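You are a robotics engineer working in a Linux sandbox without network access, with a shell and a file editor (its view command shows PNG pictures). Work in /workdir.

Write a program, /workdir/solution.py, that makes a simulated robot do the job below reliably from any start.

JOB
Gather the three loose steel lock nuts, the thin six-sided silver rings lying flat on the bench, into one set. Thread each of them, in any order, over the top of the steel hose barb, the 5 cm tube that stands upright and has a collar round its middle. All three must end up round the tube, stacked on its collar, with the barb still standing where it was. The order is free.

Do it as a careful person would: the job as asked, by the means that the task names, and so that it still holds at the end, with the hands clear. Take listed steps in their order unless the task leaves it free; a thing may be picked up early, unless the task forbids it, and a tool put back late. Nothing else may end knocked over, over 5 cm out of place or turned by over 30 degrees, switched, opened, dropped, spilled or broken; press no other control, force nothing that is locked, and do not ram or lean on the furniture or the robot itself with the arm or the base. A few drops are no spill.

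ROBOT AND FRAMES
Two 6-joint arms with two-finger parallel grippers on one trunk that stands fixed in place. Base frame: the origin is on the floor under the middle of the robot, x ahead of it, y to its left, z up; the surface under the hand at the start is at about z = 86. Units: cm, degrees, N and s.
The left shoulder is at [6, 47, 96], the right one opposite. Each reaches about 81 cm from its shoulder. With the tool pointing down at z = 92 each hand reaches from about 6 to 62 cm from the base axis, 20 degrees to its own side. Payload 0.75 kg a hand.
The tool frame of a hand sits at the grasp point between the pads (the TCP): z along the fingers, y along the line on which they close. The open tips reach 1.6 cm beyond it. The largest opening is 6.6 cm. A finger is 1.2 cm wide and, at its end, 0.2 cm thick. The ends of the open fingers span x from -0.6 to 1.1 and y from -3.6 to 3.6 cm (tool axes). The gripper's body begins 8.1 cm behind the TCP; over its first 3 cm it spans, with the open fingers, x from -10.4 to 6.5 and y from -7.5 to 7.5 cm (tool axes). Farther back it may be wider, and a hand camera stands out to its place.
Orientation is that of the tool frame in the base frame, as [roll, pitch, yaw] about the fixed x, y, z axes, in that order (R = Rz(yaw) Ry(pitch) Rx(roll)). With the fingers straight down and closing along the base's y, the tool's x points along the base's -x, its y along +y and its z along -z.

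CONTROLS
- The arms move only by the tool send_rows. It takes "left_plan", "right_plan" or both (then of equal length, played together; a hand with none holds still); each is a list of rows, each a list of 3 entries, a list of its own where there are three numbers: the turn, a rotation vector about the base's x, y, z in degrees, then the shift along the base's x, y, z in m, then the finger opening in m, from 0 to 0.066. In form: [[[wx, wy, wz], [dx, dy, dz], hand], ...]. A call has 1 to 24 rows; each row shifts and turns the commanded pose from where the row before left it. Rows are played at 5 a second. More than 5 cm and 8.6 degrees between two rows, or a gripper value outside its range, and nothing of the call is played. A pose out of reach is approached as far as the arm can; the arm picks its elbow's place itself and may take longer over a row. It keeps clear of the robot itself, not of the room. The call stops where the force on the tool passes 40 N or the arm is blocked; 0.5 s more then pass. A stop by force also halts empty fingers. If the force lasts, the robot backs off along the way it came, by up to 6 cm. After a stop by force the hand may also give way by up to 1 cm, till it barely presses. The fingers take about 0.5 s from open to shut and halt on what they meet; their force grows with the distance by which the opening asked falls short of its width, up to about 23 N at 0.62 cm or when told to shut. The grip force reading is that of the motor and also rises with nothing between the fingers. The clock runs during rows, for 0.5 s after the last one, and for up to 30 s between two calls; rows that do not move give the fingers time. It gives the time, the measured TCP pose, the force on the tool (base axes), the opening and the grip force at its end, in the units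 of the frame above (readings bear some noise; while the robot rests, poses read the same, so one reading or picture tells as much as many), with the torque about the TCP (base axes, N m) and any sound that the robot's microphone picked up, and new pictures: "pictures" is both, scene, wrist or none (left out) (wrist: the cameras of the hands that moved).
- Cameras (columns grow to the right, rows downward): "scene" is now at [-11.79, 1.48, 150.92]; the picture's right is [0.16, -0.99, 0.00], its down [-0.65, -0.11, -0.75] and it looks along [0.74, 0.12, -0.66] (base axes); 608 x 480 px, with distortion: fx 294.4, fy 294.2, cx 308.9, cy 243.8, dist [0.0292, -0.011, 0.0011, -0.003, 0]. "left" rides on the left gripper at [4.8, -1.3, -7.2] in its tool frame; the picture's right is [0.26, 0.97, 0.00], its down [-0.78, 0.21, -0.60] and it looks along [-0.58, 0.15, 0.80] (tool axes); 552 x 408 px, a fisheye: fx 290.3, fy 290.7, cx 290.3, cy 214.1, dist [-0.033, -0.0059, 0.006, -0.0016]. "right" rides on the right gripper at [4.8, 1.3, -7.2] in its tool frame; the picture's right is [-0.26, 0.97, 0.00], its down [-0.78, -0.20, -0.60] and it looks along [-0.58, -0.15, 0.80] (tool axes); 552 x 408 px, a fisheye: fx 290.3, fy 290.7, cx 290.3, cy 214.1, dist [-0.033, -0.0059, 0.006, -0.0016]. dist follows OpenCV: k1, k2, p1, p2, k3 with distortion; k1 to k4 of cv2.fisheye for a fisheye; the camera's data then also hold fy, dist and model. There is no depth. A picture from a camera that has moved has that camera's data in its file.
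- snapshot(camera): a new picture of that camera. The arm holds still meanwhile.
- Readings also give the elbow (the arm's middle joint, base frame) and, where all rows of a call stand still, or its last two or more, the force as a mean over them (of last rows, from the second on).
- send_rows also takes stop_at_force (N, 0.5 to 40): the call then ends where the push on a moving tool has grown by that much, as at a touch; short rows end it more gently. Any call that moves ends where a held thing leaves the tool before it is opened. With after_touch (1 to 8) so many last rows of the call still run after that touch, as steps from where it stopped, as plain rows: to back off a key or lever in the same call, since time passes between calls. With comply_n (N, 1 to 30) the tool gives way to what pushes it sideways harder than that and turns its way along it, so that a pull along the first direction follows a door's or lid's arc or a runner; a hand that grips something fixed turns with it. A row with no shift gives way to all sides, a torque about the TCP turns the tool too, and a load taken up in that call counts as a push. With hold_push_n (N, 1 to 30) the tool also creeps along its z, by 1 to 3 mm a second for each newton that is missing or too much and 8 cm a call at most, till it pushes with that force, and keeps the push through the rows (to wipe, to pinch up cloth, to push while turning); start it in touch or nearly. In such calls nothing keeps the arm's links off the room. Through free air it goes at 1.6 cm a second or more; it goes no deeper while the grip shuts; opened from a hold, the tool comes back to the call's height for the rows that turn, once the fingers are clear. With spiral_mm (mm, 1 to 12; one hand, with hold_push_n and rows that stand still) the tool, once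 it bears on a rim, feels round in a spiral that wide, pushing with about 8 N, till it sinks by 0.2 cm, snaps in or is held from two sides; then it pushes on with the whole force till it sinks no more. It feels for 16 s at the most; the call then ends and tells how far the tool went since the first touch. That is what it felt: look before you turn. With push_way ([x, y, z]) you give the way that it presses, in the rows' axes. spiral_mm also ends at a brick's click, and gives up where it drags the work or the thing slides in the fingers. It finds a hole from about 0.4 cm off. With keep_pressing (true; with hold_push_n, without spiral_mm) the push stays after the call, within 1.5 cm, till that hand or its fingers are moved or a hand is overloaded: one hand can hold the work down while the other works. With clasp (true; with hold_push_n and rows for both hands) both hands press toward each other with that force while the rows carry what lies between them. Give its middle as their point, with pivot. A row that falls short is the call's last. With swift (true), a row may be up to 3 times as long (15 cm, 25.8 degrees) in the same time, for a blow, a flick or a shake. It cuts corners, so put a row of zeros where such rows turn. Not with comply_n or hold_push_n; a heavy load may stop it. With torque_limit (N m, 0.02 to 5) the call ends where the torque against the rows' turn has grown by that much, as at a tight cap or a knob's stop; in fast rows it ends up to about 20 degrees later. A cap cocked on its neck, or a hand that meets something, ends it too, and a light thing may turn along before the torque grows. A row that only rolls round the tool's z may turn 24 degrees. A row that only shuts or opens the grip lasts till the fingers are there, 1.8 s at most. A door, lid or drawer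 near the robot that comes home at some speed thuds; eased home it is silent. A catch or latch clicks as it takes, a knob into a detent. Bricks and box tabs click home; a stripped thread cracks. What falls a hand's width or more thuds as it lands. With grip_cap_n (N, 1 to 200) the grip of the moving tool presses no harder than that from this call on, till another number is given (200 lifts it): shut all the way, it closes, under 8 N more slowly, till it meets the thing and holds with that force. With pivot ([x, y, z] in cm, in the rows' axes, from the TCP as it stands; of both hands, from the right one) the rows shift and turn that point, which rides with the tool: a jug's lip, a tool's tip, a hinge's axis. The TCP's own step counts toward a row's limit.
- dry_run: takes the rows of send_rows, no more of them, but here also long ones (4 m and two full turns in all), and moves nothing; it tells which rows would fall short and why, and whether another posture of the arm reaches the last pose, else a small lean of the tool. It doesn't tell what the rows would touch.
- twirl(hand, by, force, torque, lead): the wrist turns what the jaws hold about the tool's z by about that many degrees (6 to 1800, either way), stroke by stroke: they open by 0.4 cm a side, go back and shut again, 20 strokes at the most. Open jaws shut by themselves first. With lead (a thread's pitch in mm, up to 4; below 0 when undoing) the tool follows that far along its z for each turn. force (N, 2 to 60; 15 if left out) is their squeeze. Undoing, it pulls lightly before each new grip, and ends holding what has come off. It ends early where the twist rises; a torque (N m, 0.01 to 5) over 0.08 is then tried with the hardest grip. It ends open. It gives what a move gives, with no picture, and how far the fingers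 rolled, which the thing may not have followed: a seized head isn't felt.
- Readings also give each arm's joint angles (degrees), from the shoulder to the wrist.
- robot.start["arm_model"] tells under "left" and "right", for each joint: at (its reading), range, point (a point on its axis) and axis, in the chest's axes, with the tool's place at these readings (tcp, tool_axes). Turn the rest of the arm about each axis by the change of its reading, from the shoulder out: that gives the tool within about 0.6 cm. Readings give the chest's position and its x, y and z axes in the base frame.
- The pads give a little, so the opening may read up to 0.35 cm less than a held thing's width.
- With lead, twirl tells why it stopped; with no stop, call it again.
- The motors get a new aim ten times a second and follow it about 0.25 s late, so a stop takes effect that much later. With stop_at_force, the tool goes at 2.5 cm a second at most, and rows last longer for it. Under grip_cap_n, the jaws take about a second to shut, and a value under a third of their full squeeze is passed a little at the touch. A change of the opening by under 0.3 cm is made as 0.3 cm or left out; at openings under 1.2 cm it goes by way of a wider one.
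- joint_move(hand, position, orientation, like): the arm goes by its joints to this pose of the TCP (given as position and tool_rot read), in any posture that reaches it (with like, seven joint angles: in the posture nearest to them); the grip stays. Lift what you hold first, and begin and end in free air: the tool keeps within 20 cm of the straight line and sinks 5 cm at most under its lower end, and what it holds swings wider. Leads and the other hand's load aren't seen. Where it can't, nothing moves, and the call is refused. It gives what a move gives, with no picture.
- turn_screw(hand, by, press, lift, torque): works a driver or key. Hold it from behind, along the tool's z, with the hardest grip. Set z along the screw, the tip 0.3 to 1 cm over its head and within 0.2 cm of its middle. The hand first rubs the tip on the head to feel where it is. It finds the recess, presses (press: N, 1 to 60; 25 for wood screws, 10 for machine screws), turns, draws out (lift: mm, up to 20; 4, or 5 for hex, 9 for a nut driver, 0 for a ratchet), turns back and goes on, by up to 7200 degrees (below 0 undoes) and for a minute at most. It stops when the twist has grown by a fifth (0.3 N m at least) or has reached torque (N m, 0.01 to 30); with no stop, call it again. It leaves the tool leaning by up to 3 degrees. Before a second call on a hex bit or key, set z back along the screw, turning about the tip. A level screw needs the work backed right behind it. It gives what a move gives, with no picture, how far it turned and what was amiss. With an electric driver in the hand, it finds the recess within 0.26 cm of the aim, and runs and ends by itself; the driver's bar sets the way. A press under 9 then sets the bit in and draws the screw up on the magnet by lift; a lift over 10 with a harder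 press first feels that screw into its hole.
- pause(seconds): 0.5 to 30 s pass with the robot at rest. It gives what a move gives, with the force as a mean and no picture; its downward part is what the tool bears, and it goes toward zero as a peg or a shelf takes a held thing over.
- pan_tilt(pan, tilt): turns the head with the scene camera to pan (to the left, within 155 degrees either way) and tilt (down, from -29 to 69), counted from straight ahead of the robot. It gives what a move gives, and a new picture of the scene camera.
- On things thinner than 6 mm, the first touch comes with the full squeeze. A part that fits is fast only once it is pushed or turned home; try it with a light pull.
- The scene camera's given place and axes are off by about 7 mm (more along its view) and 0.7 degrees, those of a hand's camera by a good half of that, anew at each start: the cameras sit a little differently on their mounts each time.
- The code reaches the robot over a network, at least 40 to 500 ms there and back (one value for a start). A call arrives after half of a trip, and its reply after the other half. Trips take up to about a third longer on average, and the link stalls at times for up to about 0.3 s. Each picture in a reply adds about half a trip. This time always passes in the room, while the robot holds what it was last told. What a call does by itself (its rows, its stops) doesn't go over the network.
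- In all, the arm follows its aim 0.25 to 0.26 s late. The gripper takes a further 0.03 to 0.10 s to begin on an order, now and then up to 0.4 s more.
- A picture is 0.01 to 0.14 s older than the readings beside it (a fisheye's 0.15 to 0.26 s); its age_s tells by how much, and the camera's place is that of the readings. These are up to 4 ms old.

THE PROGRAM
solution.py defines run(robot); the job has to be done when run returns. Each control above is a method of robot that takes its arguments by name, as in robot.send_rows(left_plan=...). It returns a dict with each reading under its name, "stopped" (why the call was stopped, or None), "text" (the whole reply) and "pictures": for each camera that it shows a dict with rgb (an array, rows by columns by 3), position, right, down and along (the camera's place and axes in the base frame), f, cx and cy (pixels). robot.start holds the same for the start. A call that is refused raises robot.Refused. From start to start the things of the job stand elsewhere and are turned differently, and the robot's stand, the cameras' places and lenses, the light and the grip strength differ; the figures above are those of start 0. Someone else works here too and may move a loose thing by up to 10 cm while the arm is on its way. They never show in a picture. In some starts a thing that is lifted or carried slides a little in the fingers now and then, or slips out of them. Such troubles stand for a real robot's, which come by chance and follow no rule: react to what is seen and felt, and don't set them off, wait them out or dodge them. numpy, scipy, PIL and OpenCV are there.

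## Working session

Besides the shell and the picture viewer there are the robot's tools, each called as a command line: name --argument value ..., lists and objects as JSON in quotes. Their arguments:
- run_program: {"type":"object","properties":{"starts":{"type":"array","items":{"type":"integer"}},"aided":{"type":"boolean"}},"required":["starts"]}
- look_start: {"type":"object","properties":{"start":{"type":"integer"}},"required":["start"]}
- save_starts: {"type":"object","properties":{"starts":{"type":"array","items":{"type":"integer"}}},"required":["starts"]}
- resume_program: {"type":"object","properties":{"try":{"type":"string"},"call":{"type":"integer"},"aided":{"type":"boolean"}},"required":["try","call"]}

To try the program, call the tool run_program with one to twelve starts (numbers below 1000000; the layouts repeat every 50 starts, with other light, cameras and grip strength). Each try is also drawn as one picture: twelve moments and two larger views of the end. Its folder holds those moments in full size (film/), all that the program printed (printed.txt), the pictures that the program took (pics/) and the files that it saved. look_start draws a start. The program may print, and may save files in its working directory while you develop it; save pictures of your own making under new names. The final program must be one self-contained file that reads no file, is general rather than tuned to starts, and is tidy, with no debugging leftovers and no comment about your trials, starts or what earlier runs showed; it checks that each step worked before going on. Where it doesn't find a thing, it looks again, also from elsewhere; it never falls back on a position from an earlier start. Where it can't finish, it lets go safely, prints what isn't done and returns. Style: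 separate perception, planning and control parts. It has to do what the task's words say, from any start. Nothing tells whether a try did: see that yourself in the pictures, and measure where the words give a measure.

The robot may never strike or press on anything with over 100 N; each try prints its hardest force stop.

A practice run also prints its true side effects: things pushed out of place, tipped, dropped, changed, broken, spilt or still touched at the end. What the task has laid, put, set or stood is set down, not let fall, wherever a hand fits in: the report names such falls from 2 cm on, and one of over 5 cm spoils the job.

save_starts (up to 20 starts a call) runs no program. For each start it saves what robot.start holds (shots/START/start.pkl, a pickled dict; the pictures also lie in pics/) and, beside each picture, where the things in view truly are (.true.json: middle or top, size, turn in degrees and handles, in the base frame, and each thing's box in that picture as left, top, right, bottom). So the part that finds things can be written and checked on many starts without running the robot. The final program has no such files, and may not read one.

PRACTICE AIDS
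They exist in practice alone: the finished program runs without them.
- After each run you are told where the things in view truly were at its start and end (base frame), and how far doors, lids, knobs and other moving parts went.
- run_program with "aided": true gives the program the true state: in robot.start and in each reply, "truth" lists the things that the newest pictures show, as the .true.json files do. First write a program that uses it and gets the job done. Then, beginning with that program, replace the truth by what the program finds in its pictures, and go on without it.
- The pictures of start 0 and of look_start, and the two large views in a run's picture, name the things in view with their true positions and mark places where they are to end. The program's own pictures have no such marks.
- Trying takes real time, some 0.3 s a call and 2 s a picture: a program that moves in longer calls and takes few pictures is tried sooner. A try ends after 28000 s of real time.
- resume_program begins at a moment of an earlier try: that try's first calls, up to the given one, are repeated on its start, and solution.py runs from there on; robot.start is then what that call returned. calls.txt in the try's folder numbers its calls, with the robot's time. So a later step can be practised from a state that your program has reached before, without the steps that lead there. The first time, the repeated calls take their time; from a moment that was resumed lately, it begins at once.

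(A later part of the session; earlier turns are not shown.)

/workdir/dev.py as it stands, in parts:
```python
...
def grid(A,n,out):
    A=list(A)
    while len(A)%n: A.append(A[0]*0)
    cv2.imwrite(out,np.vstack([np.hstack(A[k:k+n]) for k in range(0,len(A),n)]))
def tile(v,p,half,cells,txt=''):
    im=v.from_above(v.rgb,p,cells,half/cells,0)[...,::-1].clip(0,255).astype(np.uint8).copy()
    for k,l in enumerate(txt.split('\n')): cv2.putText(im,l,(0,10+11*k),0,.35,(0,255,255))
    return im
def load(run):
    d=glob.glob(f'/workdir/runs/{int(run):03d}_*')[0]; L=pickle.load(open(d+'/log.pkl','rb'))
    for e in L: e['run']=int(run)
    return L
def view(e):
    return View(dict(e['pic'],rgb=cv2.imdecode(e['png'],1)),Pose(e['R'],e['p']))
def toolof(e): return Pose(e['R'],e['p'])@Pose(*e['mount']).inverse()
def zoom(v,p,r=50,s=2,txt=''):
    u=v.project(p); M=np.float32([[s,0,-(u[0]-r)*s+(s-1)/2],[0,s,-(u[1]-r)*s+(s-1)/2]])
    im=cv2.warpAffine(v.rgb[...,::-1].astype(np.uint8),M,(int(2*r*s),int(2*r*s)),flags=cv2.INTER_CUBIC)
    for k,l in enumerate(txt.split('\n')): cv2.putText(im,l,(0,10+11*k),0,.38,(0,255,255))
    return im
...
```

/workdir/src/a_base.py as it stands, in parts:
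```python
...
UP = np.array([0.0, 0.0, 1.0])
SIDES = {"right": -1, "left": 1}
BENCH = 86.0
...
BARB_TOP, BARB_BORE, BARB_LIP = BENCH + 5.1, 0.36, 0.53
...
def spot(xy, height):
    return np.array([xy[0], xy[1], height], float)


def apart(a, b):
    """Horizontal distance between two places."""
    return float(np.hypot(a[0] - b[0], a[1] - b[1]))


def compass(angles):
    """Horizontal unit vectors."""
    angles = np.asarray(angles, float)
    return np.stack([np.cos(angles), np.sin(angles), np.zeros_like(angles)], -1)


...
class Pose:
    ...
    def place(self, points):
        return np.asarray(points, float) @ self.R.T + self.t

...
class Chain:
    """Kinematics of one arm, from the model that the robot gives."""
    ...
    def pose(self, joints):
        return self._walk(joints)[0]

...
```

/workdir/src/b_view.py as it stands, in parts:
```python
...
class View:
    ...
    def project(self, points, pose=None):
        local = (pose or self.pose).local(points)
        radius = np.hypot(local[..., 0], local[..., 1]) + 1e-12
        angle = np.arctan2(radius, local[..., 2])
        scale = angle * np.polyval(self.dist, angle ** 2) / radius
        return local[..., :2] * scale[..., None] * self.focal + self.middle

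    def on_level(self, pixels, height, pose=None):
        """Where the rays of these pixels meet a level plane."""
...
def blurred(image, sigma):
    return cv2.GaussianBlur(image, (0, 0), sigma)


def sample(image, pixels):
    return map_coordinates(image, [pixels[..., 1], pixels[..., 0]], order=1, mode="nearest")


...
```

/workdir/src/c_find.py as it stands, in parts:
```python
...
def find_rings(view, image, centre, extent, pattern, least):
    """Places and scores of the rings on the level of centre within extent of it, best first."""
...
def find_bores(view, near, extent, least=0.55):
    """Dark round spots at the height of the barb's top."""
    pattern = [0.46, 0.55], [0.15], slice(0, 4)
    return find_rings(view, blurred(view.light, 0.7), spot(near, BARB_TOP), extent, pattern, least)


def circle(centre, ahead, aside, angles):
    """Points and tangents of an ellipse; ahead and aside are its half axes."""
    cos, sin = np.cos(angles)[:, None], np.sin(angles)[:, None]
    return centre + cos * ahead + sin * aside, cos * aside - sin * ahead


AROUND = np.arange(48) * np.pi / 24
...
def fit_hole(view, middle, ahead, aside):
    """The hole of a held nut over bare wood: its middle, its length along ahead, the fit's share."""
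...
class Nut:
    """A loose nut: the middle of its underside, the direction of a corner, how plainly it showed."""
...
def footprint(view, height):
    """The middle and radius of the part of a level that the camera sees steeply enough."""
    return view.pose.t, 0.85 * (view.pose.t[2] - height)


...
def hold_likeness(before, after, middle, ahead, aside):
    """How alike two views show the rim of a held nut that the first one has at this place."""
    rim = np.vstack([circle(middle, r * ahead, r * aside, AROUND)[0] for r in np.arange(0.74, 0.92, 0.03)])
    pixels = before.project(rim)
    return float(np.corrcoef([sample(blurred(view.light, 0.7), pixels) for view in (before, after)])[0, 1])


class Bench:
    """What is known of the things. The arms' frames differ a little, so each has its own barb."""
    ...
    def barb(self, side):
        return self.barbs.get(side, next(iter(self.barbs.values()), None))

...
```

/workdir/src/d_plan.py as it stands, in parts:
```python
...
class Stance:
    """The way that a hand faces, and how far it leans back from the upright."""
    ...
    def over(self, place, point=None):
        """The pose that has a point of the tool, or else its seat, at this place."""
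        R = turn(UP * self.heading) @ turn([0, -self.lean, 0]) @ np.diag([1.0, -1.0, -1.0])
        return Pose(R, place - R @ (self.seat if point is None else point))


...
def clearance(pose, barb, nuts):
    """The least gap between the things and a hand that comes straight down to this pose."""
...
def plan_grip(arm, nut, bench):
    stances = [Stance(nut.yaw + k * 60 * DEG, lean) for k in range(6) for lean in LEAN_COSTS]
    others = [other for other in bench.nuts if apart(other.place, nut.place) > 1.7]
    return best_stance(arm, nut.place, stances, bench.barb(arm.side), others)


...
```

```bash
cd /workdir; f=runs/012_start72/printed.txt; n=$(grep -n "grip 24.7" $f | cut -d: -f1); tail -n +$((n-3)) $f | sed 's/off \[.*\] w/ w/' | cut -c1-200 | head -56; echo; f=runs/012_start77/printed.txt; n=$(grep -n "grip 62.7" $f | cut -d: -f1); tail -n +$((n+8)) $f | grep "LOOK\|seen\|Trying\|grip\|pick" | sed 's/off \[.*\] w/ w/' | cut -c1-260 | head -64
```

```text
 250.5 r travel     tip [21.02 -0.64 94.16] miss [-0.11 -0.06 -0.14] q [-0.07 -0.01 -0.2  -0.1   0.07  0.06] w 6.61 [-1.6, -17.6, -2.2]
 251.3 r LOOK 38 sight  w 6.61 [('nut', 21.7, -0.9, 86.2, 0)]
       seen [([21.25, -0.58], 0.34, 0.058, 25), ([19.57, -14.42], 0.05, 0.032, -12)]
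       grip 24.774585777794663 27.0 16.796547202531144 12.438302326982683
 254.4 r travel     tip [21.14 -0.52 94.05] miss [-0.09  0.06 -0.25] q [-0.19 -0.47  0.23  0.15 -0.24 -0.31] w 3.29 [2.4, 19.9, 0.0]
 256.5 r pick       tip [21.26 -0.58 89.59] miss [0.03 0.01 0.02] q [ 0.02  0.05 -0.07  0.1   0.11 -0.09] w 3.29 [-0.6, 2.9, 6.4]
 257.3 r LOOK 39 sight  w 3.29 [('nut', 21.7, -0.9, 86.2, 0)]
       seen [([21.25, -0.59], 0.35, 0.076, 24)]
 259.7 r pick       tip [21.25 -0.63 87.3 ] miss [ 0.02 -0.03  0.04] q [ 0.04 -0.04  0.21 -0.19 -0.35  0.26] w 3.29 [0.8, 2.0, 6.7]
 260.5 r LOOK 40 sight  w 3.29 [('nut', 21.7, -0.9, 86.2, 0)]
       seen [([21.29, -0.57], 0.43, 0.085, 23)]
 262.4 r settle     tip [21.26 -0.65 86.83] miss [-0.01 -0.07 -0.03] q [-0.14 -0.12  0.08  0.27 -0.39 -0.25] w 3.29 [0.2, -0.1, 5.7]
 264.4 r pick       tip [21.28 -0.49 86.17] miss [0.01 0.09 0.31] q [-0.02  0.19  0.34 -0.15 -0.4   0.24] w 3.25 [-1.2, 7.8, 12.6]
 271.0 r pick       tip [21.27 -0.59 87.85] miss [ 0.01 -0.01 -0.22] q [ 0.01 -0.32  0.11 -0.04 -0.05 -0.04] w 1.71 [-0.1, -0.5, -10.3]
 273.5 r rise       tip [21.24 -0.65 94.04] miss [-0.03 -0.06 -0.26] q [ 0.12  0.11 -0.64 -0.2   0.78  0.29] w 1.71 [-0.3, 0.0, -10.1]
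Trying again: the right arm was stopped: stopped in row 7 (right hand): the held thing left the tool; the commanded pose is now the measured one
 281.5 r travel     tip [ 27.02 -11.9   98.08] miss [0.04 0.12 1.02] q [-0.27  1.01  0.46  0.58 -0.36 -0.51] w 6.58 [1.5, 0.3, -9.9]
 282.3 r LOOK 41 look_from  w 6.58 [('nut', 27.9, -10.3, 86.2, 0)]
 285.8 r travel     tip [27.58 -9.84 95.06] miss [0.05 0.11 0.76] q [-0.07  0.76  0.34  0.12 -0.26  0.14] w 6.58 [-3.0, -14.3, -2.9]
 286.6 r LOOK 42 sight  w 6.58 [('nut', 27.9, -10.3, 86.2, 0)]
       seen [([27.54, -9.91], 0.29, 0.064, 15)]
       grip 14.643801979010334 27.0 22.77390676670467 3.207320259231856
 289.6 r travel     tip [27.55 -9.93 94.57] miss [ 0.04 -0.01  0.27] q [-0.02  0.38 -0.06  0.2   0.01 -0.39] w 3.29 [-1.0, -1.7, 4.4]
 291.8 r pick       tip [27.65 -9.92 89.81] miss [0.13 0.   0.25] q [ 0.01  0.15  0.22  0.27 -0.35  0.06] w 3.29 [-0.3, 3.0, 7.1]
 292.6 r LOOK 43 sight  w 3.29 [('nut', 27.9, -10.3, 86.2, 0)]
       seen [([27.56, -9.96], 0.32, 0.066, 14)]
 295.1 r pick       tip [ 27.68 -10.02  87.27] miss [ 0.14 -0.05  0.01] q [-0.   -0.1   0.04  0.55 -0.19 -0.07] w 3.29 [0.0, 1.1, 6.2]
 295.9 r LOOK 44 sight  w 3.29 [('nut', 27.9, -10.3, 86.2, 0)]
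       seen [([27.57, -9.98], 0.36, 0.077, 15)]
 297.8 r settle     tip [27.53 -9.95 86.99] miss [-0.01  0.04  0.13] q [-0.07  0.12  0.09  0.01 -0.16 -0.17] w 3.29 [-0.6, 2.6, 7.3]
 300.0 r pick       tip [27.59 -9.95 86.12] miss [0.04 0.04 0.25] q [-0.05  0.33 -0.03  0.27 -0.06 -0.43] w 3.36 [-4.4, 5.6, 17.3]
Trying again: the right arm was stopped: stopped in row 6 (right hand): the held thing left the tool; the commanded pose is now the measured one
 312.5 r rise       tip [27.39 -9.81 94.32] miss [-0.11  0.18  0.02] q [ 0.   -0.1   0.28 -0.59  0.04  0.08] w 3.29 [1.1, 0.0, -9.7]
 315.8 r travel     tip [ 28.98 -14.76  99.41] miss [0.   0.25 0.35] q [ 0.12  0.31  0.18 -0.56  0.52  0.2 ] w 6.58 [5.8, 14.0, 3.1]
 316.6 r LOOK 45 look_from  w 6.58 []
 320.1 r travel     tip [27.38 -9.94 94.03] miss [ 0.01  0.05 -0.27] q [ 0.11 -0.23 -0.21 -0.12  0.54  0.21] w 6.58 [-3.4, -13.7, -2.9]
 320.9 r LOOK 46 sight  w 6.58 [('nut', 27.7, -10.3, 86.2, 0)]
       seen [([27.37, -9.92], 0.27, 0.056, 16)]
       grip 16.14262542724017 27.0 23.038832537432796 3.2849477308635957
 324.2 r travel     tip [27.34 -9.8  94.25] miss [-0.    0.13 -0.05] q [-0.12 -0.16  0.05  0.23  0.19  0.21] w 3.29 [4.7, 14.9, -0.4]
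 326.2 r pick       tip [ 27.44 -10.    89.62] miss [ 0.09 -0.07  0.05] q [ 0.08  0.07 -0.03  0.17 -0.09 -0.12] w 3.29 [0.1, 3.0, 6.7]
 327.1 r LOOK 47 sight  w 3.29 [('nut', 27.7, -10.3, 86.2, 0)]
       seen [([27.4, -10.0], 0.33, 0.081, 15)]
 329.6 r pick       tip [ 27.36 -10.02  87.48] miss [-0.02 -0.02  0.21] q [-0.04  0.36 -0.12  0.07 -0.05  0.02] w 3.29 [1.2, 2.7, 7.2]
 330.4 r LOOK 48 sight  w 3.29 [('nut', 27.7, -10.3, 86.2, 0)]
       seen [([27.43, -9.97], 0.35, 0.069, 14)]
 332.4 r settle     tip [ 27.31 -10.06  86.79] miss [-0.1  -0.08 -0.08] q [-0.1   0.03 -0.2   0.02  0.    0.05] w 3.29 [-2.7, -9.7, 3.1]
 333.7 r settle     tip [ 27.36 -10.    86.73] miss [-0.05 -0.02 -0.06] q [-0.09 -0.05 -0.08  0.13  0.   -0.36] w 3.29 [-5.2, -11.5, 1.8]
 335.7 r pick       tip [27.43 -9.99 86.13] miss [ 0.02 -0.01  0.26] q [ 0.1   0.29  0.26 -0.6  -0.47  0.52] w 3.33 [-1.7, 1.6, 11.5]
 342.4 r pick       tip [ 27.43 -10.05  88.16] miss [ 0.02 -0.07  0.1 ] q [ 0.13  0.11  0.16 -0.46 -0.34  0.46] w 1.71 [1.7, -0.9, -10.6]
 344.8 r rise       tip [27.35 -9.97 94.36] miss [-0.08  0.07  0.06] q [ 0.    0.05  0.14 -0.4  -0.04  0.49] w 1.71 [1.4, -0.1, -9.9]
 346.3 r travel     tip [ 28.83 -14.92  94.73] miss [-0.    0.24  0.43] q [ 0.07  0.26  0.54 -0.7  -0.18  0.29] w 1.71 [5.0, 15.5, 0.2]
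 347.1 r LOOK 49 thread  w 1.71 [('nut', 29.0, -15.4, 94.7, 1)]
       barb (array([ 32.45, -13.16,  91.1 ]), 1.4332091808319092) [ 32.48 -13.27  91.1 ] 1.0
 349.0 r thread     tip [ 29.88 -14.63  92.34] miss [-0.17 -0.12 -0.13] q [ 0.01 -0.03 -0.   -0.65 -0.46  0.41] w 1.71 [-2.8, -2.5, 5.1]
 349.8 r LOOK 50 thread  w 1.71 [('nut', 32.9, -13.7, 88.6, 0), ('arb', 32.8, -13.7, 88.6, 0), ('nut', 32.8, -13.5, 89.0, 0), ('nut', 30.1, -15.1, 92.3, 0)]

 218.5 r pick       tip [ 36.53 -20.66  86.1 ] miss [ 0.04 -0.03  0.23] q [ 0.06  0.28  0.24  0.57 -0.53 -0.61] w 3.30 [0.6, -1.7, 13.0]
 225.4 r pick       tip [ 36.34 -20.89  87.51] miss [-0.15 -0.26 -0.55] q [ 0.03 -0.55 -0.21  0.69 -0.07 -0.98] w 1.70 [0.0, -0.2, -10.7]
Trying again: the right arm was stopped: stopped in row 12 (right hand): the held thing left the tool; the commanded pose is now the measured one
 247.8 r LOOK 37 sight off [ 0.   -0.14  0.32 -0.2  -0.08  1.06] None  w 6.60 []
       seen []
Trying again: no nut lies where one was expected
 251.7 r LOOK 38 sight  w 6.60 []
       seen [([65.12, -3.32], 0.06, 0.027, 22), ([57.24, -2.46], 0.05, 0.016, 27)]
Trying again: there is no room to grip the nut
 255.4 r LOOK 39 sight  w 6.60 []
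       seen [([57.25, -2.44], 0.05, 0.012, 25)]
Trying again: no nut lies where one was expected
 259.1 r LOOK 40 look_from  w 6.60 []
 263.1 r LOOK 41 look_from  w 6.60 []
 267.3 r LOOK 42 sight  w 6.60 []
       seen [([65.1, -3.34], 0.07, 0.028, 23), ([57.27, -2.4], 0.05, 0.025, 26)]
Trying again: there is no room to grip the nut
 271.0 r LOOK 43 sight  w 6.60 []
       seen [([65.13, -3.36], 0.06, 0.03, 23), ([57.3, -2.42], 0.06, 0.02, 24)]
Trying again: there is no room to grip the nut
 275.4 r LOOK 44 sight  w 6.60 []
       seen []
Trying again: no nut lies where one was expected
 279.5 r LOOK 45 sight  w 6.60 []
       seen []
Trying again: no nut lies where one was expected
 283.5 r LOOK 46 sight  w 6.60 []
       seen []
Trying again: no nut lies where one was expected
 295.3 l LOOK 47 look_from  w 6.60 []
 306.3 r LOOK 48 sight  w 6.60 []
       seen [([65.14, -3.36], 0.06, 0.027, 23)]
Trying again: no nut lies where one was expected
 310.1 r LOOK 49 look_from  w 6.60 []
 314.1 r LOOK 50 sight  w 6.60 []
       seen [([65.2, -3.34], 0.06, 0.026, 25)]
Trying again: no nut lies where one was expected
 318.1 r LOOK 51 look_from  w 6.60 []
 322.2 r LOOK 52 look_from  w 6.60 []
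 327.1 r LOOK 53 sight off [ 0.   -0.14  0.27 -0.32 -0.08  1.06] None  w 6.60 [('nut', 30.2, 1.5, 86.2, 0)]
       seen [([30.21, 1.57], 0.44, 0.033, 23)]
       grip 22.950165079078488 27.0 12.465139424719979 3.894219149939286
 332.3 r pick       tip [30.07  1.29 89.84] miss [-0.13 -0.27  0.28] q [-0.07  0.53 -0.24 -0.13 -0.66 -0.04] w 3.30 [0.8, 3.2, 6.9]
 333.1 r LOOK 54 sight  w 3.30 [('nut', 30.2, 1.5, 86.2, 0)]
       seen [([30.18, 1.54], 0.5, 0.042, 23)]
 335.6 r pick       tip [30.33  1.25 87.19] miss [ 0.17 -0.29 -0.08] q [ 0.27  0.15 -0.38 -0.    0.01 -0.06] w 3.30 [0.7, 4.2, 6.3]
 336.4 r LOOK 55 sight  w 3.30 [('nut', 30.2, 1.5, 86.2, 0)]
       seen [([30.19, 1.55], 0.51, 0.069, 24)]
 343.0 r pick       tip [30.    1.48 86.19] miss [-0.16 -0.06  0.33] q [-0.18  0.48 -0.16 -0.03 -0.35 -0.15] w 3.23 [-0.2, 3.4, 12.4]
 350.6 r pick       tip [30.17  1.48 88.38] miss [-0.   -0.06  0.31] q [ 0.11  0.59 -0.41 -0.21  0.31  0.25] w 1.73 [-1.9, -0.2, -9.0]
 355.7 r LOOK 56 thread  w 1.73 [('nut', 25.2, 6.6, 93.9, 0)]
 358.3 r LOOK 57 thread  w 1.73 [('nut', 27.3, 9.6, 89.0, 0), ('arb', 27.2, 9.7, 88.6, 0), ('nut', 25.9, 7.6, 92.1, 0), ('nut', 27.1, 9.7, 88.6, 0)]
 361.1 r LOOK 58 thread  w 1.73 [('nut', 27.3, 9.6, 89.0, 0), ('arb', 27.2, 9.7, 88.6, 0), ('nut', 27.2, 9.8, 91.8, 0), ('nut', 27.1, 9.7, 88.6, 0)]
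 368.5 r LOOK 59 enter  w 1.73 [('nut', 27.3, 9.6, 89.0, 0), ('arb', 27.2, 9.7, 88.6, 0), ('nut', 27.2, 9.7, 90.3, 0), ('nut', 27.1, 9.7, 88.6, 0)]
 372.7 r LOOK 60 seat  w 1.73 [('nut', 27.4, 9.8, 89.0, 4), ('arb', 27.3, 9.9, 88.6, 4), ('nut', 27.2, 9.7, 89.6, 0), ('nut', 27.2, 9.9, 88.7, 4)]
 381.2 r LOOK 61 seat  w 3.33 []
```

```bash
cd /workdir; python - <<'E'
s=open('dev.py').read()
s=s.replace("""    d=glob.glob(f'/workdir/runs/{int(run):03d}_*')[0]; L=pickle.load(open(d+'/log.pkl','rb'))
    for e in L: e['run']=int(run)
""","""    d=run if '/' in str(run) else glob.glob(f'/workdir/runs/{int(run):03d}_*')[0]; L=pickle.load(open(d+'/log.pkl','rb'))
    for k,e in enumerate(L): e['run']=d.rstrip('/').split('/')[-1].replace('_start','/')+f':{k}'
""")
open('dev.py','w').write(s)
E
cat > t7.py <<'E'
from dev import *
rows=[]
PAT=[([.85],[.4,1.3],slice(1,15)),([.85],[.4,1.3],slice(1,9)),([.78,.88],[.4,1.3],slice(1,9)),([.78,.88],[.4,1.3],slice(0,5))]
for d in sys.argv[1:]:
  for e in load(d):
    if e['who'] not in('look_from','sight'): continue
    v=view(e); c,ext=footprint(v,BENCH)
    T=[t['centre'] for t in e['truth'] if 'nut' in t['name'] and t['centre'][2]<86.5]; B=[t['centre'] for t in e['truth'] if 'barb' in t['name']]
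    F=find_rings(v,v.steel,spot(c,86.3),ext,PAT[0],.035)
    P=[(p,any(apart(p,t)<2 for t in T)) for p,s in F]
    for t in T:
        if apart(t,c)<ext-1.5 and not any(apart(p,t)<2 for p,s in F): P.append((spot(t,86.3),2))
    for p,k in P:
        if k==0 and B and min(apart(v.on_level(v.project(p),z),B[0]) for z in np.linspace(86,91.1,12))<2: continue
        sc=[max([s for _,s in find_rings(v,v.steel,p,.4,pt,-1)] or [0]) for pt in PAT]
        w=abs(np.mean(sample(v.steel,v.project(p+.97*compass(AROUND)))*np.exp(6j*AROUND)))
        ang=np.degrees(np.arctan(apart(p,c)/(c[2]-86)))
        rows.append((int(k),sc,w,ang,tile(v,p,2.2,50,f"{e['run']} {ang:.0f}\n"+' '.join(f'{x*100:.0f}' for x in sc)+f' c{w*100:.1f}')))
pickle.dump(rows,open('v/rows.pkl','wb'))
for k in(1,0):
    A=np.array([r[1]+[r[2]] for r in rows if r[0]==k]); print(k,len(A)); print(np.percentile(A,[0,5,10,25,50,75,90,95,100],axis=0).T)
t=sorted([r for r in rows if r[0]],key=lambda r:r[1][0])[:45]; f=sorted([r for r in rows if not r[0]],key=lambda r:-r[1][0])[:45]
grid([r[-1] for r in t+f],15,'v/a.png')
E
time python t7.py runs/011* runs/012*
```

```text
1 207
[[0.05 0.18 0.22 0.26 0.3  0.35 0.39 0.44 0.52]
 [0.   0.14 0.18 0.22 0.26 0.32 0.36 0.42 0.5 ]
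 [0.   0.15 0.2  0.24 0.28 0.33 0.38 0.42 0.5 ]
 [0.   0.12 0.15 0.2  0.25 0.3  0.34 0.41 0.49]
 [0.   0.01 0.02 0.03 0.04 0.06 0.07 0.08 0.11]]
0 90
[[ 0.03  0.04  0.04  0.05  0.06  0.09  0.14  0.16  0.21]
 [-0.01  0.    0.    0.    0.    0.08  0.12  0.13  0.19]
 [-0.   -0.    0.    0.    0.01  0.08  0.13  0.14  0.19]
 [-0.    0.    0.    0.    0.    0.06  0.12  0.13  0.18]
 [ 0.    0.    0.    0.    0.02  0.03  0.04  0.05  0.06]]
real	1m3.539s
user	1m10.497s
sys	0m7.878s
```

View /workdir/v/a.png

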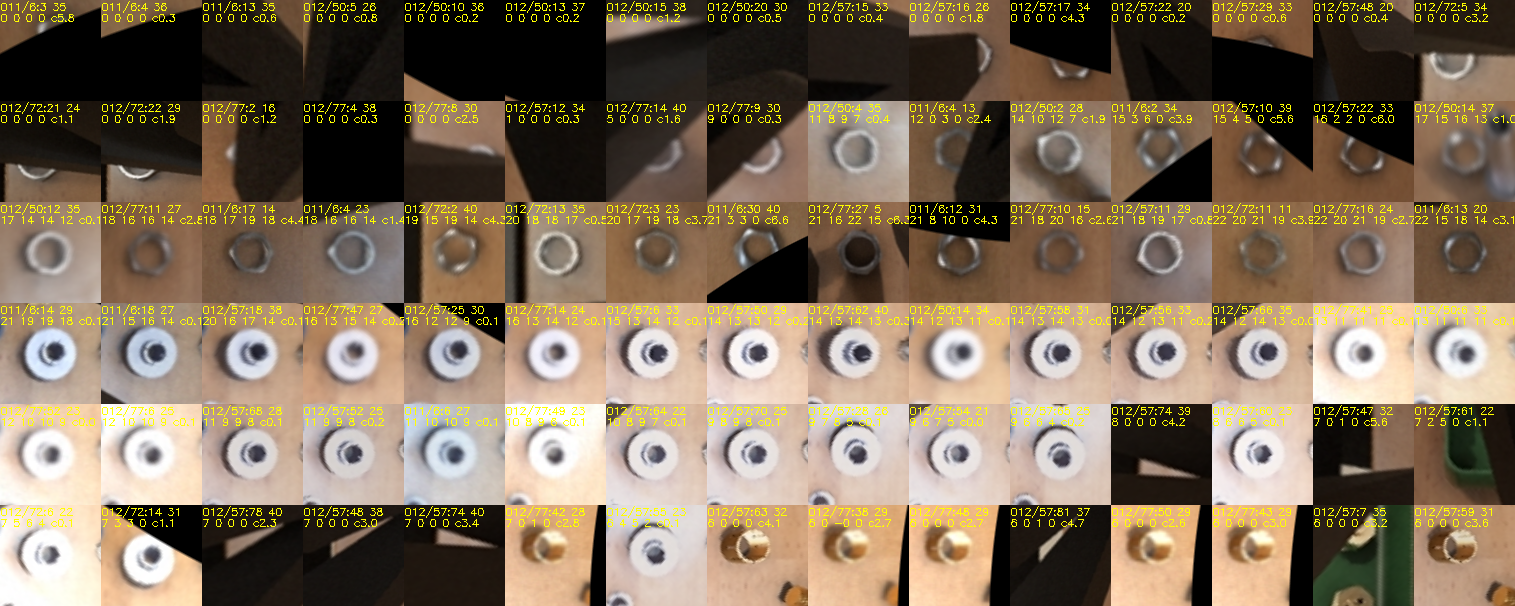

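```bash
cd /workdir; cat > t8.py <<'E'
from dev import *
T=[]
for d in sys.argv[1:]:
  n=0
  for e in load(d):
    if e['who']=='enter': n+=1
    B=[t['centre'] for t in e['truth'] if 'barb' in t['name']]
    if not B or e['who'] in('enter',): continue
    v=view(e); F=find_bores(v,B[0],2.5)
    if not F: continue
    p=F[0][0]; ang=np.degrees(np.arctan(apart(p,v.pose.t)/(v.pose.t[2]-89)))
    if ang>22 or (e['who']=='seat' and ang>10): T.append((n,ang,zoom(v,spot(p,88.8),40,2,f"{e['run']} n{n} {ang:.0f}")))
T=[t for t in T if t[0]>0]+[t for t in T if t[0]==0][:14]
grid([t[2] for t in sorted(T,key=lambda t:t[:2])][:70],10,'v/a.png')
E
python t8.py runs/011* runs/012*
```

```text
(no output)
```

View /workdir/v/a.png

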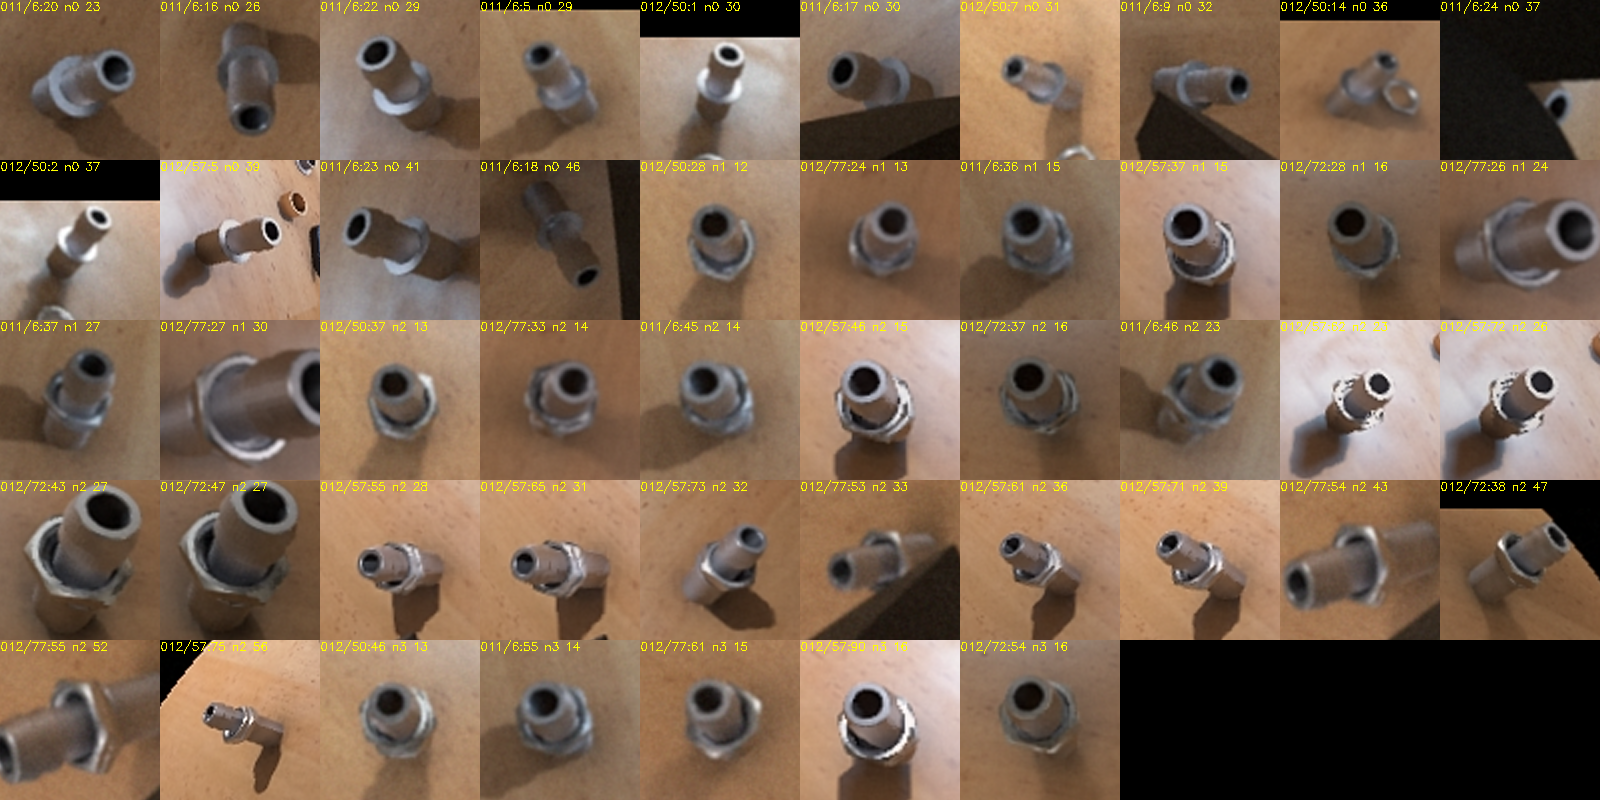

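```bash
cd /workdir; cat > t9.py <<'E'
from dev import *
class A: pass
st=pickle.load(open('shots/0/start.pkl','rb')); arms=[]
for s in SIDES:
    a=A(); a.side=s; a.chain=Chain(st,s); a.joints=np.zeros(6); arms.append(a)
B=[]
for i in range(30):
    B.append([t['centre'] for f in glob.glob(f'shots/{i}/pics/*.true.json') for t in json.load(open(f))['things'] if 'barb' in t['name']][0])
rng=np.random.default_rng(0)
for d in (1.6,2.0,2.5,3.0,3.5,4.5):
    G=[]
    for k in range(60):
        b=Bench(); b.barbs={'left':spot(B[k%30],BARB_TOP)}
        n=Nut(spot(B[k%30],BENCH)+d*compass(rng.uniform(0,7)),rng.uniform(0,7),1,1)
        m,s=max((plan_grip(a,n,b) for a in arms),key=lambda e:e[0])
        G.append(-1 if s is None else clearance(s.over(n.place),b.barb('left'),[]))
    G=np.array(G); print(d,'none',np.mean(G<0),'gap<.4',np.mean(G<.4),'median',np.median(G))
E
time python t9.py
```

```text
1.6 none 0.7166666666666667 gap<.4 1.0 median -1.0
2.0 none 0.11666666666666667 gap<.4 0.6 median 0.3574126889814182
2.5 none 0.06666666666666667 gap<.4 0.15 median 0.7700927549909302
3.0 none 0.0 gap<.4 0.016666666666666666 median 1.25435631887408
3.5 none 0.0 gap<.4 0.016666666666666666 median 1.5408942838830186
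4.5 none 0.05 gap<.4 0.05 median 2.146120402314592
real	0m22.298s
user	0m22.342s
sys	0m0.095s
```

```bash
cd /workdir; cat > t10.py <<'E'
from dev import *
st=Stance(0)
for d in sys.argv[1:]:
  L=load(d)
  for k,e in enumerate(L):
    if e['who']!='enter': continue
    b=view(L[k-2]); t=toolof(L[k-2]); a=t.R@st.forward; a[2]=0; a/=np.linalg.norm(a); s=np.cross(UP,a)
    m=fit_hole(b,t.place(st.seat)+UP*.2,a,s)[0]+UP*.2
    print(e['run'],[round(hold_likeness(b,view(L[j]),m,a,s),2) for j in(k-3,k-1,k,k+1)],'shifted',[round(float(np.corrcoef([sample(blurred(v.light,.7),b.project(np.vstack([circle(m+o*a,r*a,r*s,AROUND)[0] for r in np.arange(.74,.92,.03)]))) for v,o in((b,0),(view(L[k-1]),x))])[0,1]),2) for x in(-.2,-.1,-.05,.05,.1,.2)])
E
python t10.py runs/011* runs/012*
```

```text
011/6:34 [0.98, 0.97, 0.7, 0.58] shifted [0.46, 0.7, 0.88, 0.9, 0.79, 0.67]
011/6:43 [0.98, 0.95, 0.76, 0.42] shifted [0.42, 0.67, 0.86, 0.87, 0.74, 0.69]
011/6:53 [0.98, 0.96, 0.79, 0.64] shifted [0.43, 0.7, 0.87, 0.89, 0.78, 0.69]
012/50:26 [0.93, 0.97, 0.78, 0.78] shifted [0.63, 0.87, 0.95, 0.92, 0.83, 0.7]
012/50:35 [0.96, 0.95, 0.83, 0.89] shifted [0.64, 0.82, 0.93, 0.85, 0.73, 0.7]
012/50:44 [0.95, 0.96, 0.78, 0.75] shifted [0.68, 0.84, 0.92, 0.93, 0.84, 0.71]
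012/57:35 [0.94, 0.93, 0.82, 0.59] shifted [0.49, 0.72, 0.86, 0.85, 0.63, 0.51]
012/57:44 [0.97, 0.96, 0.93, 0.54] shifted [0.44, 0.67, 0.85, 0.91, 0.76, 0.48]
012/57:88 [0.92, 0.94, 0.86, 0.58] shifted [0.49, 0.6, 0.81, 0.86, 0.72, 0.6]
012/72:26 [0.98, 0.97, 0.81, 0.41] shifted [0.47, 0.69, 0.88, 0.9, 0.78, 0.67]
012/72:35 [0.97, 0.97, 0.74, 0.72] shifted [0.68, 0.72, 0.87, 0.87, 0.73, 0.71]
012/72:52 [0.98, 0.97, 0.79, 0.7] shifted [0.64, 0.77, 0.91, 0.88, 0.77, 0.75]
012/77:22 [0.97, 0.98, 0.87, 0.36] shifted [0.64, 0.77, 0.9, 0.91, 0.79, 0.72]
012/77:31 [0.98, 0.98, 0.84, 0.36] shifted [0.54, 0.76, 0.91, 0.95, 0.9, 0.85]
012/77:59 [0.98, 0.97, 0.8, 0.77] shifted [0.54, 0.8, 0.93, 0.92, 0.85, 0.75]
```

```bash
cd /workdir; ls; wc -l src/*; cat build.sh; cat src/a_base.py
```

```text
__pycache__
an1.py
an2.py
an3.py
an4.py
an5.py
ba2.py
build.sh
cam.py
crop.py
dev.py
dig.sh
dims.py
exp1.py
exp2.py
exp3.py
fing.py
kin.py
lay.py
lay2.py
lay3.py
lay4.py
mont.py
pics
runs
sheet.py
shots
solution.py
src
start0
t1.py
t10.py
t2.py
t3.py
t4.py
t5.py
t6.py
t7.py
t8.py
t9.py
v
  164 src/a_base.py
  220 src/b_view.py
  158 src/c_find.py
  144 src/d_plan.py
  132 src/e_arm.py
  250 src/f_job.py
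   26 src/z_dev.py
 1094 total
cd /workdir
if [ "$1" = final ]; then cat src/[a-y]_*.py | grep -v '# DEV$' > solution.py; else cat src/[a-y]_*.py src/z_dev.py > solution.py; fi
python -m py_compile solution.py
"""Thread three lock nuts over an upright hose barb.

The hand leans so that its camera looks straight down through the nut that it holds. Each arm is
calibrated on the way from the grain of the bench, and every approach is steered by pictures.
Lengths are in cm, angles in radians, and poses in the base frame unless said otherwise.
"""
from dataclasses import dataclass
from functools import cached_property

import cv2
import numpy as np
from scipy.ndimage import map_coordinates
from scipy.spatial.transform import Rotation

DEG = np.pi / 180
UP = np.array([0.0, 0.0, 1.0])
SIDES = {"right": -1, "left": 1}

BENCH = 86.0
NUT_COUNT = 3
NUT_HEIGHT, NUT_BORE, NUT_FLAT, NUT_CORNER = 0.4, 0.75, 0.9, 1.04
BARB_TOP, BARB_BORE, BARB_LIP = BENCH + 5.1, 0.36, 0.53
COLLAR_TOP, COLLAR_RIM = BENCH + 2.45, 0.9

# A finger's end in the tool frame, and how its edges run back per cm of its length.
TIP_FRONT, TIP_BACK, TIP_END, TIP_THICKNESS = 0.844, -0.142, 1.635, 0.186
FRONT_SLOPE, BACK_SLOPE, INNER_SLOPE, OUTER_SLOPE = 0.208, -0.344, 0.091, 0.409
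WIDE_OPEN = 6.6


# ------------------------------------------------------------------------------------ geometry

def turn(vector):
    """Rotation matrix of a rotation vector."""
    return cv2.Rodrigues(np.array(vector, float))[0]


def turn_vector(matrix):
    return Rotation.from_matrix(matrix).as_rotvec()


def squared_up(columns):
    """The rotation matrix nearest to three rounded axes."""
    return Rotation.from_matrix(np.array(columns, float).T).as_matrix()


def wrap(angle, period=2 * np.pi):
    return (angle + period / 2) % period - period / 2


def spot(xy, height):
    return np.array([xy[0], xy[1], height], float)


def apart(a, b):
    """Horizontal distance between two places."""
    return float(np.hypot(a[0] - b[0], a[1] - b[1]))


def compass(angles):
    """Horizontal unit vectors."""
    angles = np.asarray(angles, float)
    return np.stack([np.cos(angles), np.sin(angles), np.zeros_like(angles)], -1)


def slopes(function, x, step=1e-5):
    """A vector function's value and its Jacobian."""
    value = function(x)
    return value, np.array([function(x + d) - value for d in step * np.eye(len(x))]).T / step


@dataclass
class Pose:
    R: np.ndarray
    t: np.ndarray

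    def __matmul__(self, other):
        return Pose(self.R @ other.R, self.place(other.t))

    def place(self, points):
        return np.asarray(points, float) @ self.R.T + self.t

    def local(self, points):
        return (np.asarray(points, float) - self.t) @ self.R

    def inverse(self):
        return Pose(self.R.T, -self.t @ self.R)

    def shifted(self, shift):
        return Pose(self.R, self.t + shift)


def tool_reading(reply, side):
    angles = reply[side + "_tool_rot"]
    return Pose(Rotation.from_euler("xyz", angles, degrees=True).as_matrix(),
                np.array(reply[side + "_position"], float))


class Chain:
    """Kinematics of one arm, from the model that the robot gives."""

    JOINTS = [0, 1, 3, 4, 5, 6]

    def __init__(self, start, side):
        model = start["arm_model"][side]
        chest = np.array(start["chest position"], float)
        axes = np.array(model["axis"], float)[self.JOINTS]
        self.axes = axes / np.linalg.norm(axes, axis=1, keepdims=True)
        self.points = np.array(model["point"], float)[self.JOINTS] + chest
        self.zero = np.radians(model["at"])[self.JOINTS]
        self.limits = np.radians(model["range"])[self.JOINTS].T
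        self.tool = Pose(squared_up(model["tool_axes"]), model["tcp"] + chest)
        self.shoulder, elbow, wrist = self.points[[1, 2, 4]]
        self.span = np.linalg.norm(elbow - self.shoulder) + np.linalg.norm(wrist - elbow)
        self.wrist = self.tool.local(wrist)
        self.sense = np.sign(self.axes[0] @ UP)

    def _walk(self, joints):
        link, axes, points = Pose(np.eye(3), np.zeros(3)), [], []
        for axis, point, angle in zip(self.axes, self.points, joints - self.zero):
            axes.append(link.R @ axis)
            points.append(link.place(point))
            R = turn(axis * angle)
            link = link @ Pose(R, point - R @ point)
        return link @ self.tool, np.array(axes), np.array(points)

    def pose(self, joints):
        return self._walk(joints)[0]

    def solve(self, goal, seed):
        """The joint angles near the seed that give the pose, or None."""
        joints = np.array(seed, float)
        for _ in range(40):
            pose, axes, points = self._walk(joints)
            error = np.r_[goal.t - pose.t, turn_vector(goal.R @ pose.R.T)]
            if np.abs(error).max() < 1e-6:
                return joints
            jacobian = np.vstack([np.cross(axes, pose.t - points).T, axes.T])
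            step = np.linalg.lstsq(jacobian, error, rcond=None)[0]
            joints += step * min(1.0, 0.4 / np.abs(step).max())
        return None

    def slack(self, goal):
        """How much farther the wrist could be from the shoulder."""
        return self.span - np.linalg.norm(goal.place(self.wrist) - self.shoulder)

    def bearing(self, place):
        return np.arctan2(*(place[:2] - self.shoulder[:2])[::-1])

    def posture(self, goal, margin=6 * DEG):
        """Elbow-up joint angles for a hand that points downward, or None if out of range."""
        if self.slack(goal) < 0.6:
            return None
        bearing = self.bearing(goal.place(self.wrist))
        roll = wrap(bearing + np.pi - np.arctan2(goal.R[1, 0], goal.R[0, 0]))
        joints = self.solve(goal, [self.sense * bearing, 20 * DEG, 80 * DEG, 0.0, 70 * DEG, self.sense * roll])
        if joints is None:
            return None
        joints = wrap(joints)
        low, high = self.limits
        in_range = np.all((joints > low + margin) & (joints < high - margin))
        return joints if in_range and joints[4] > 15 * DEG else None
```

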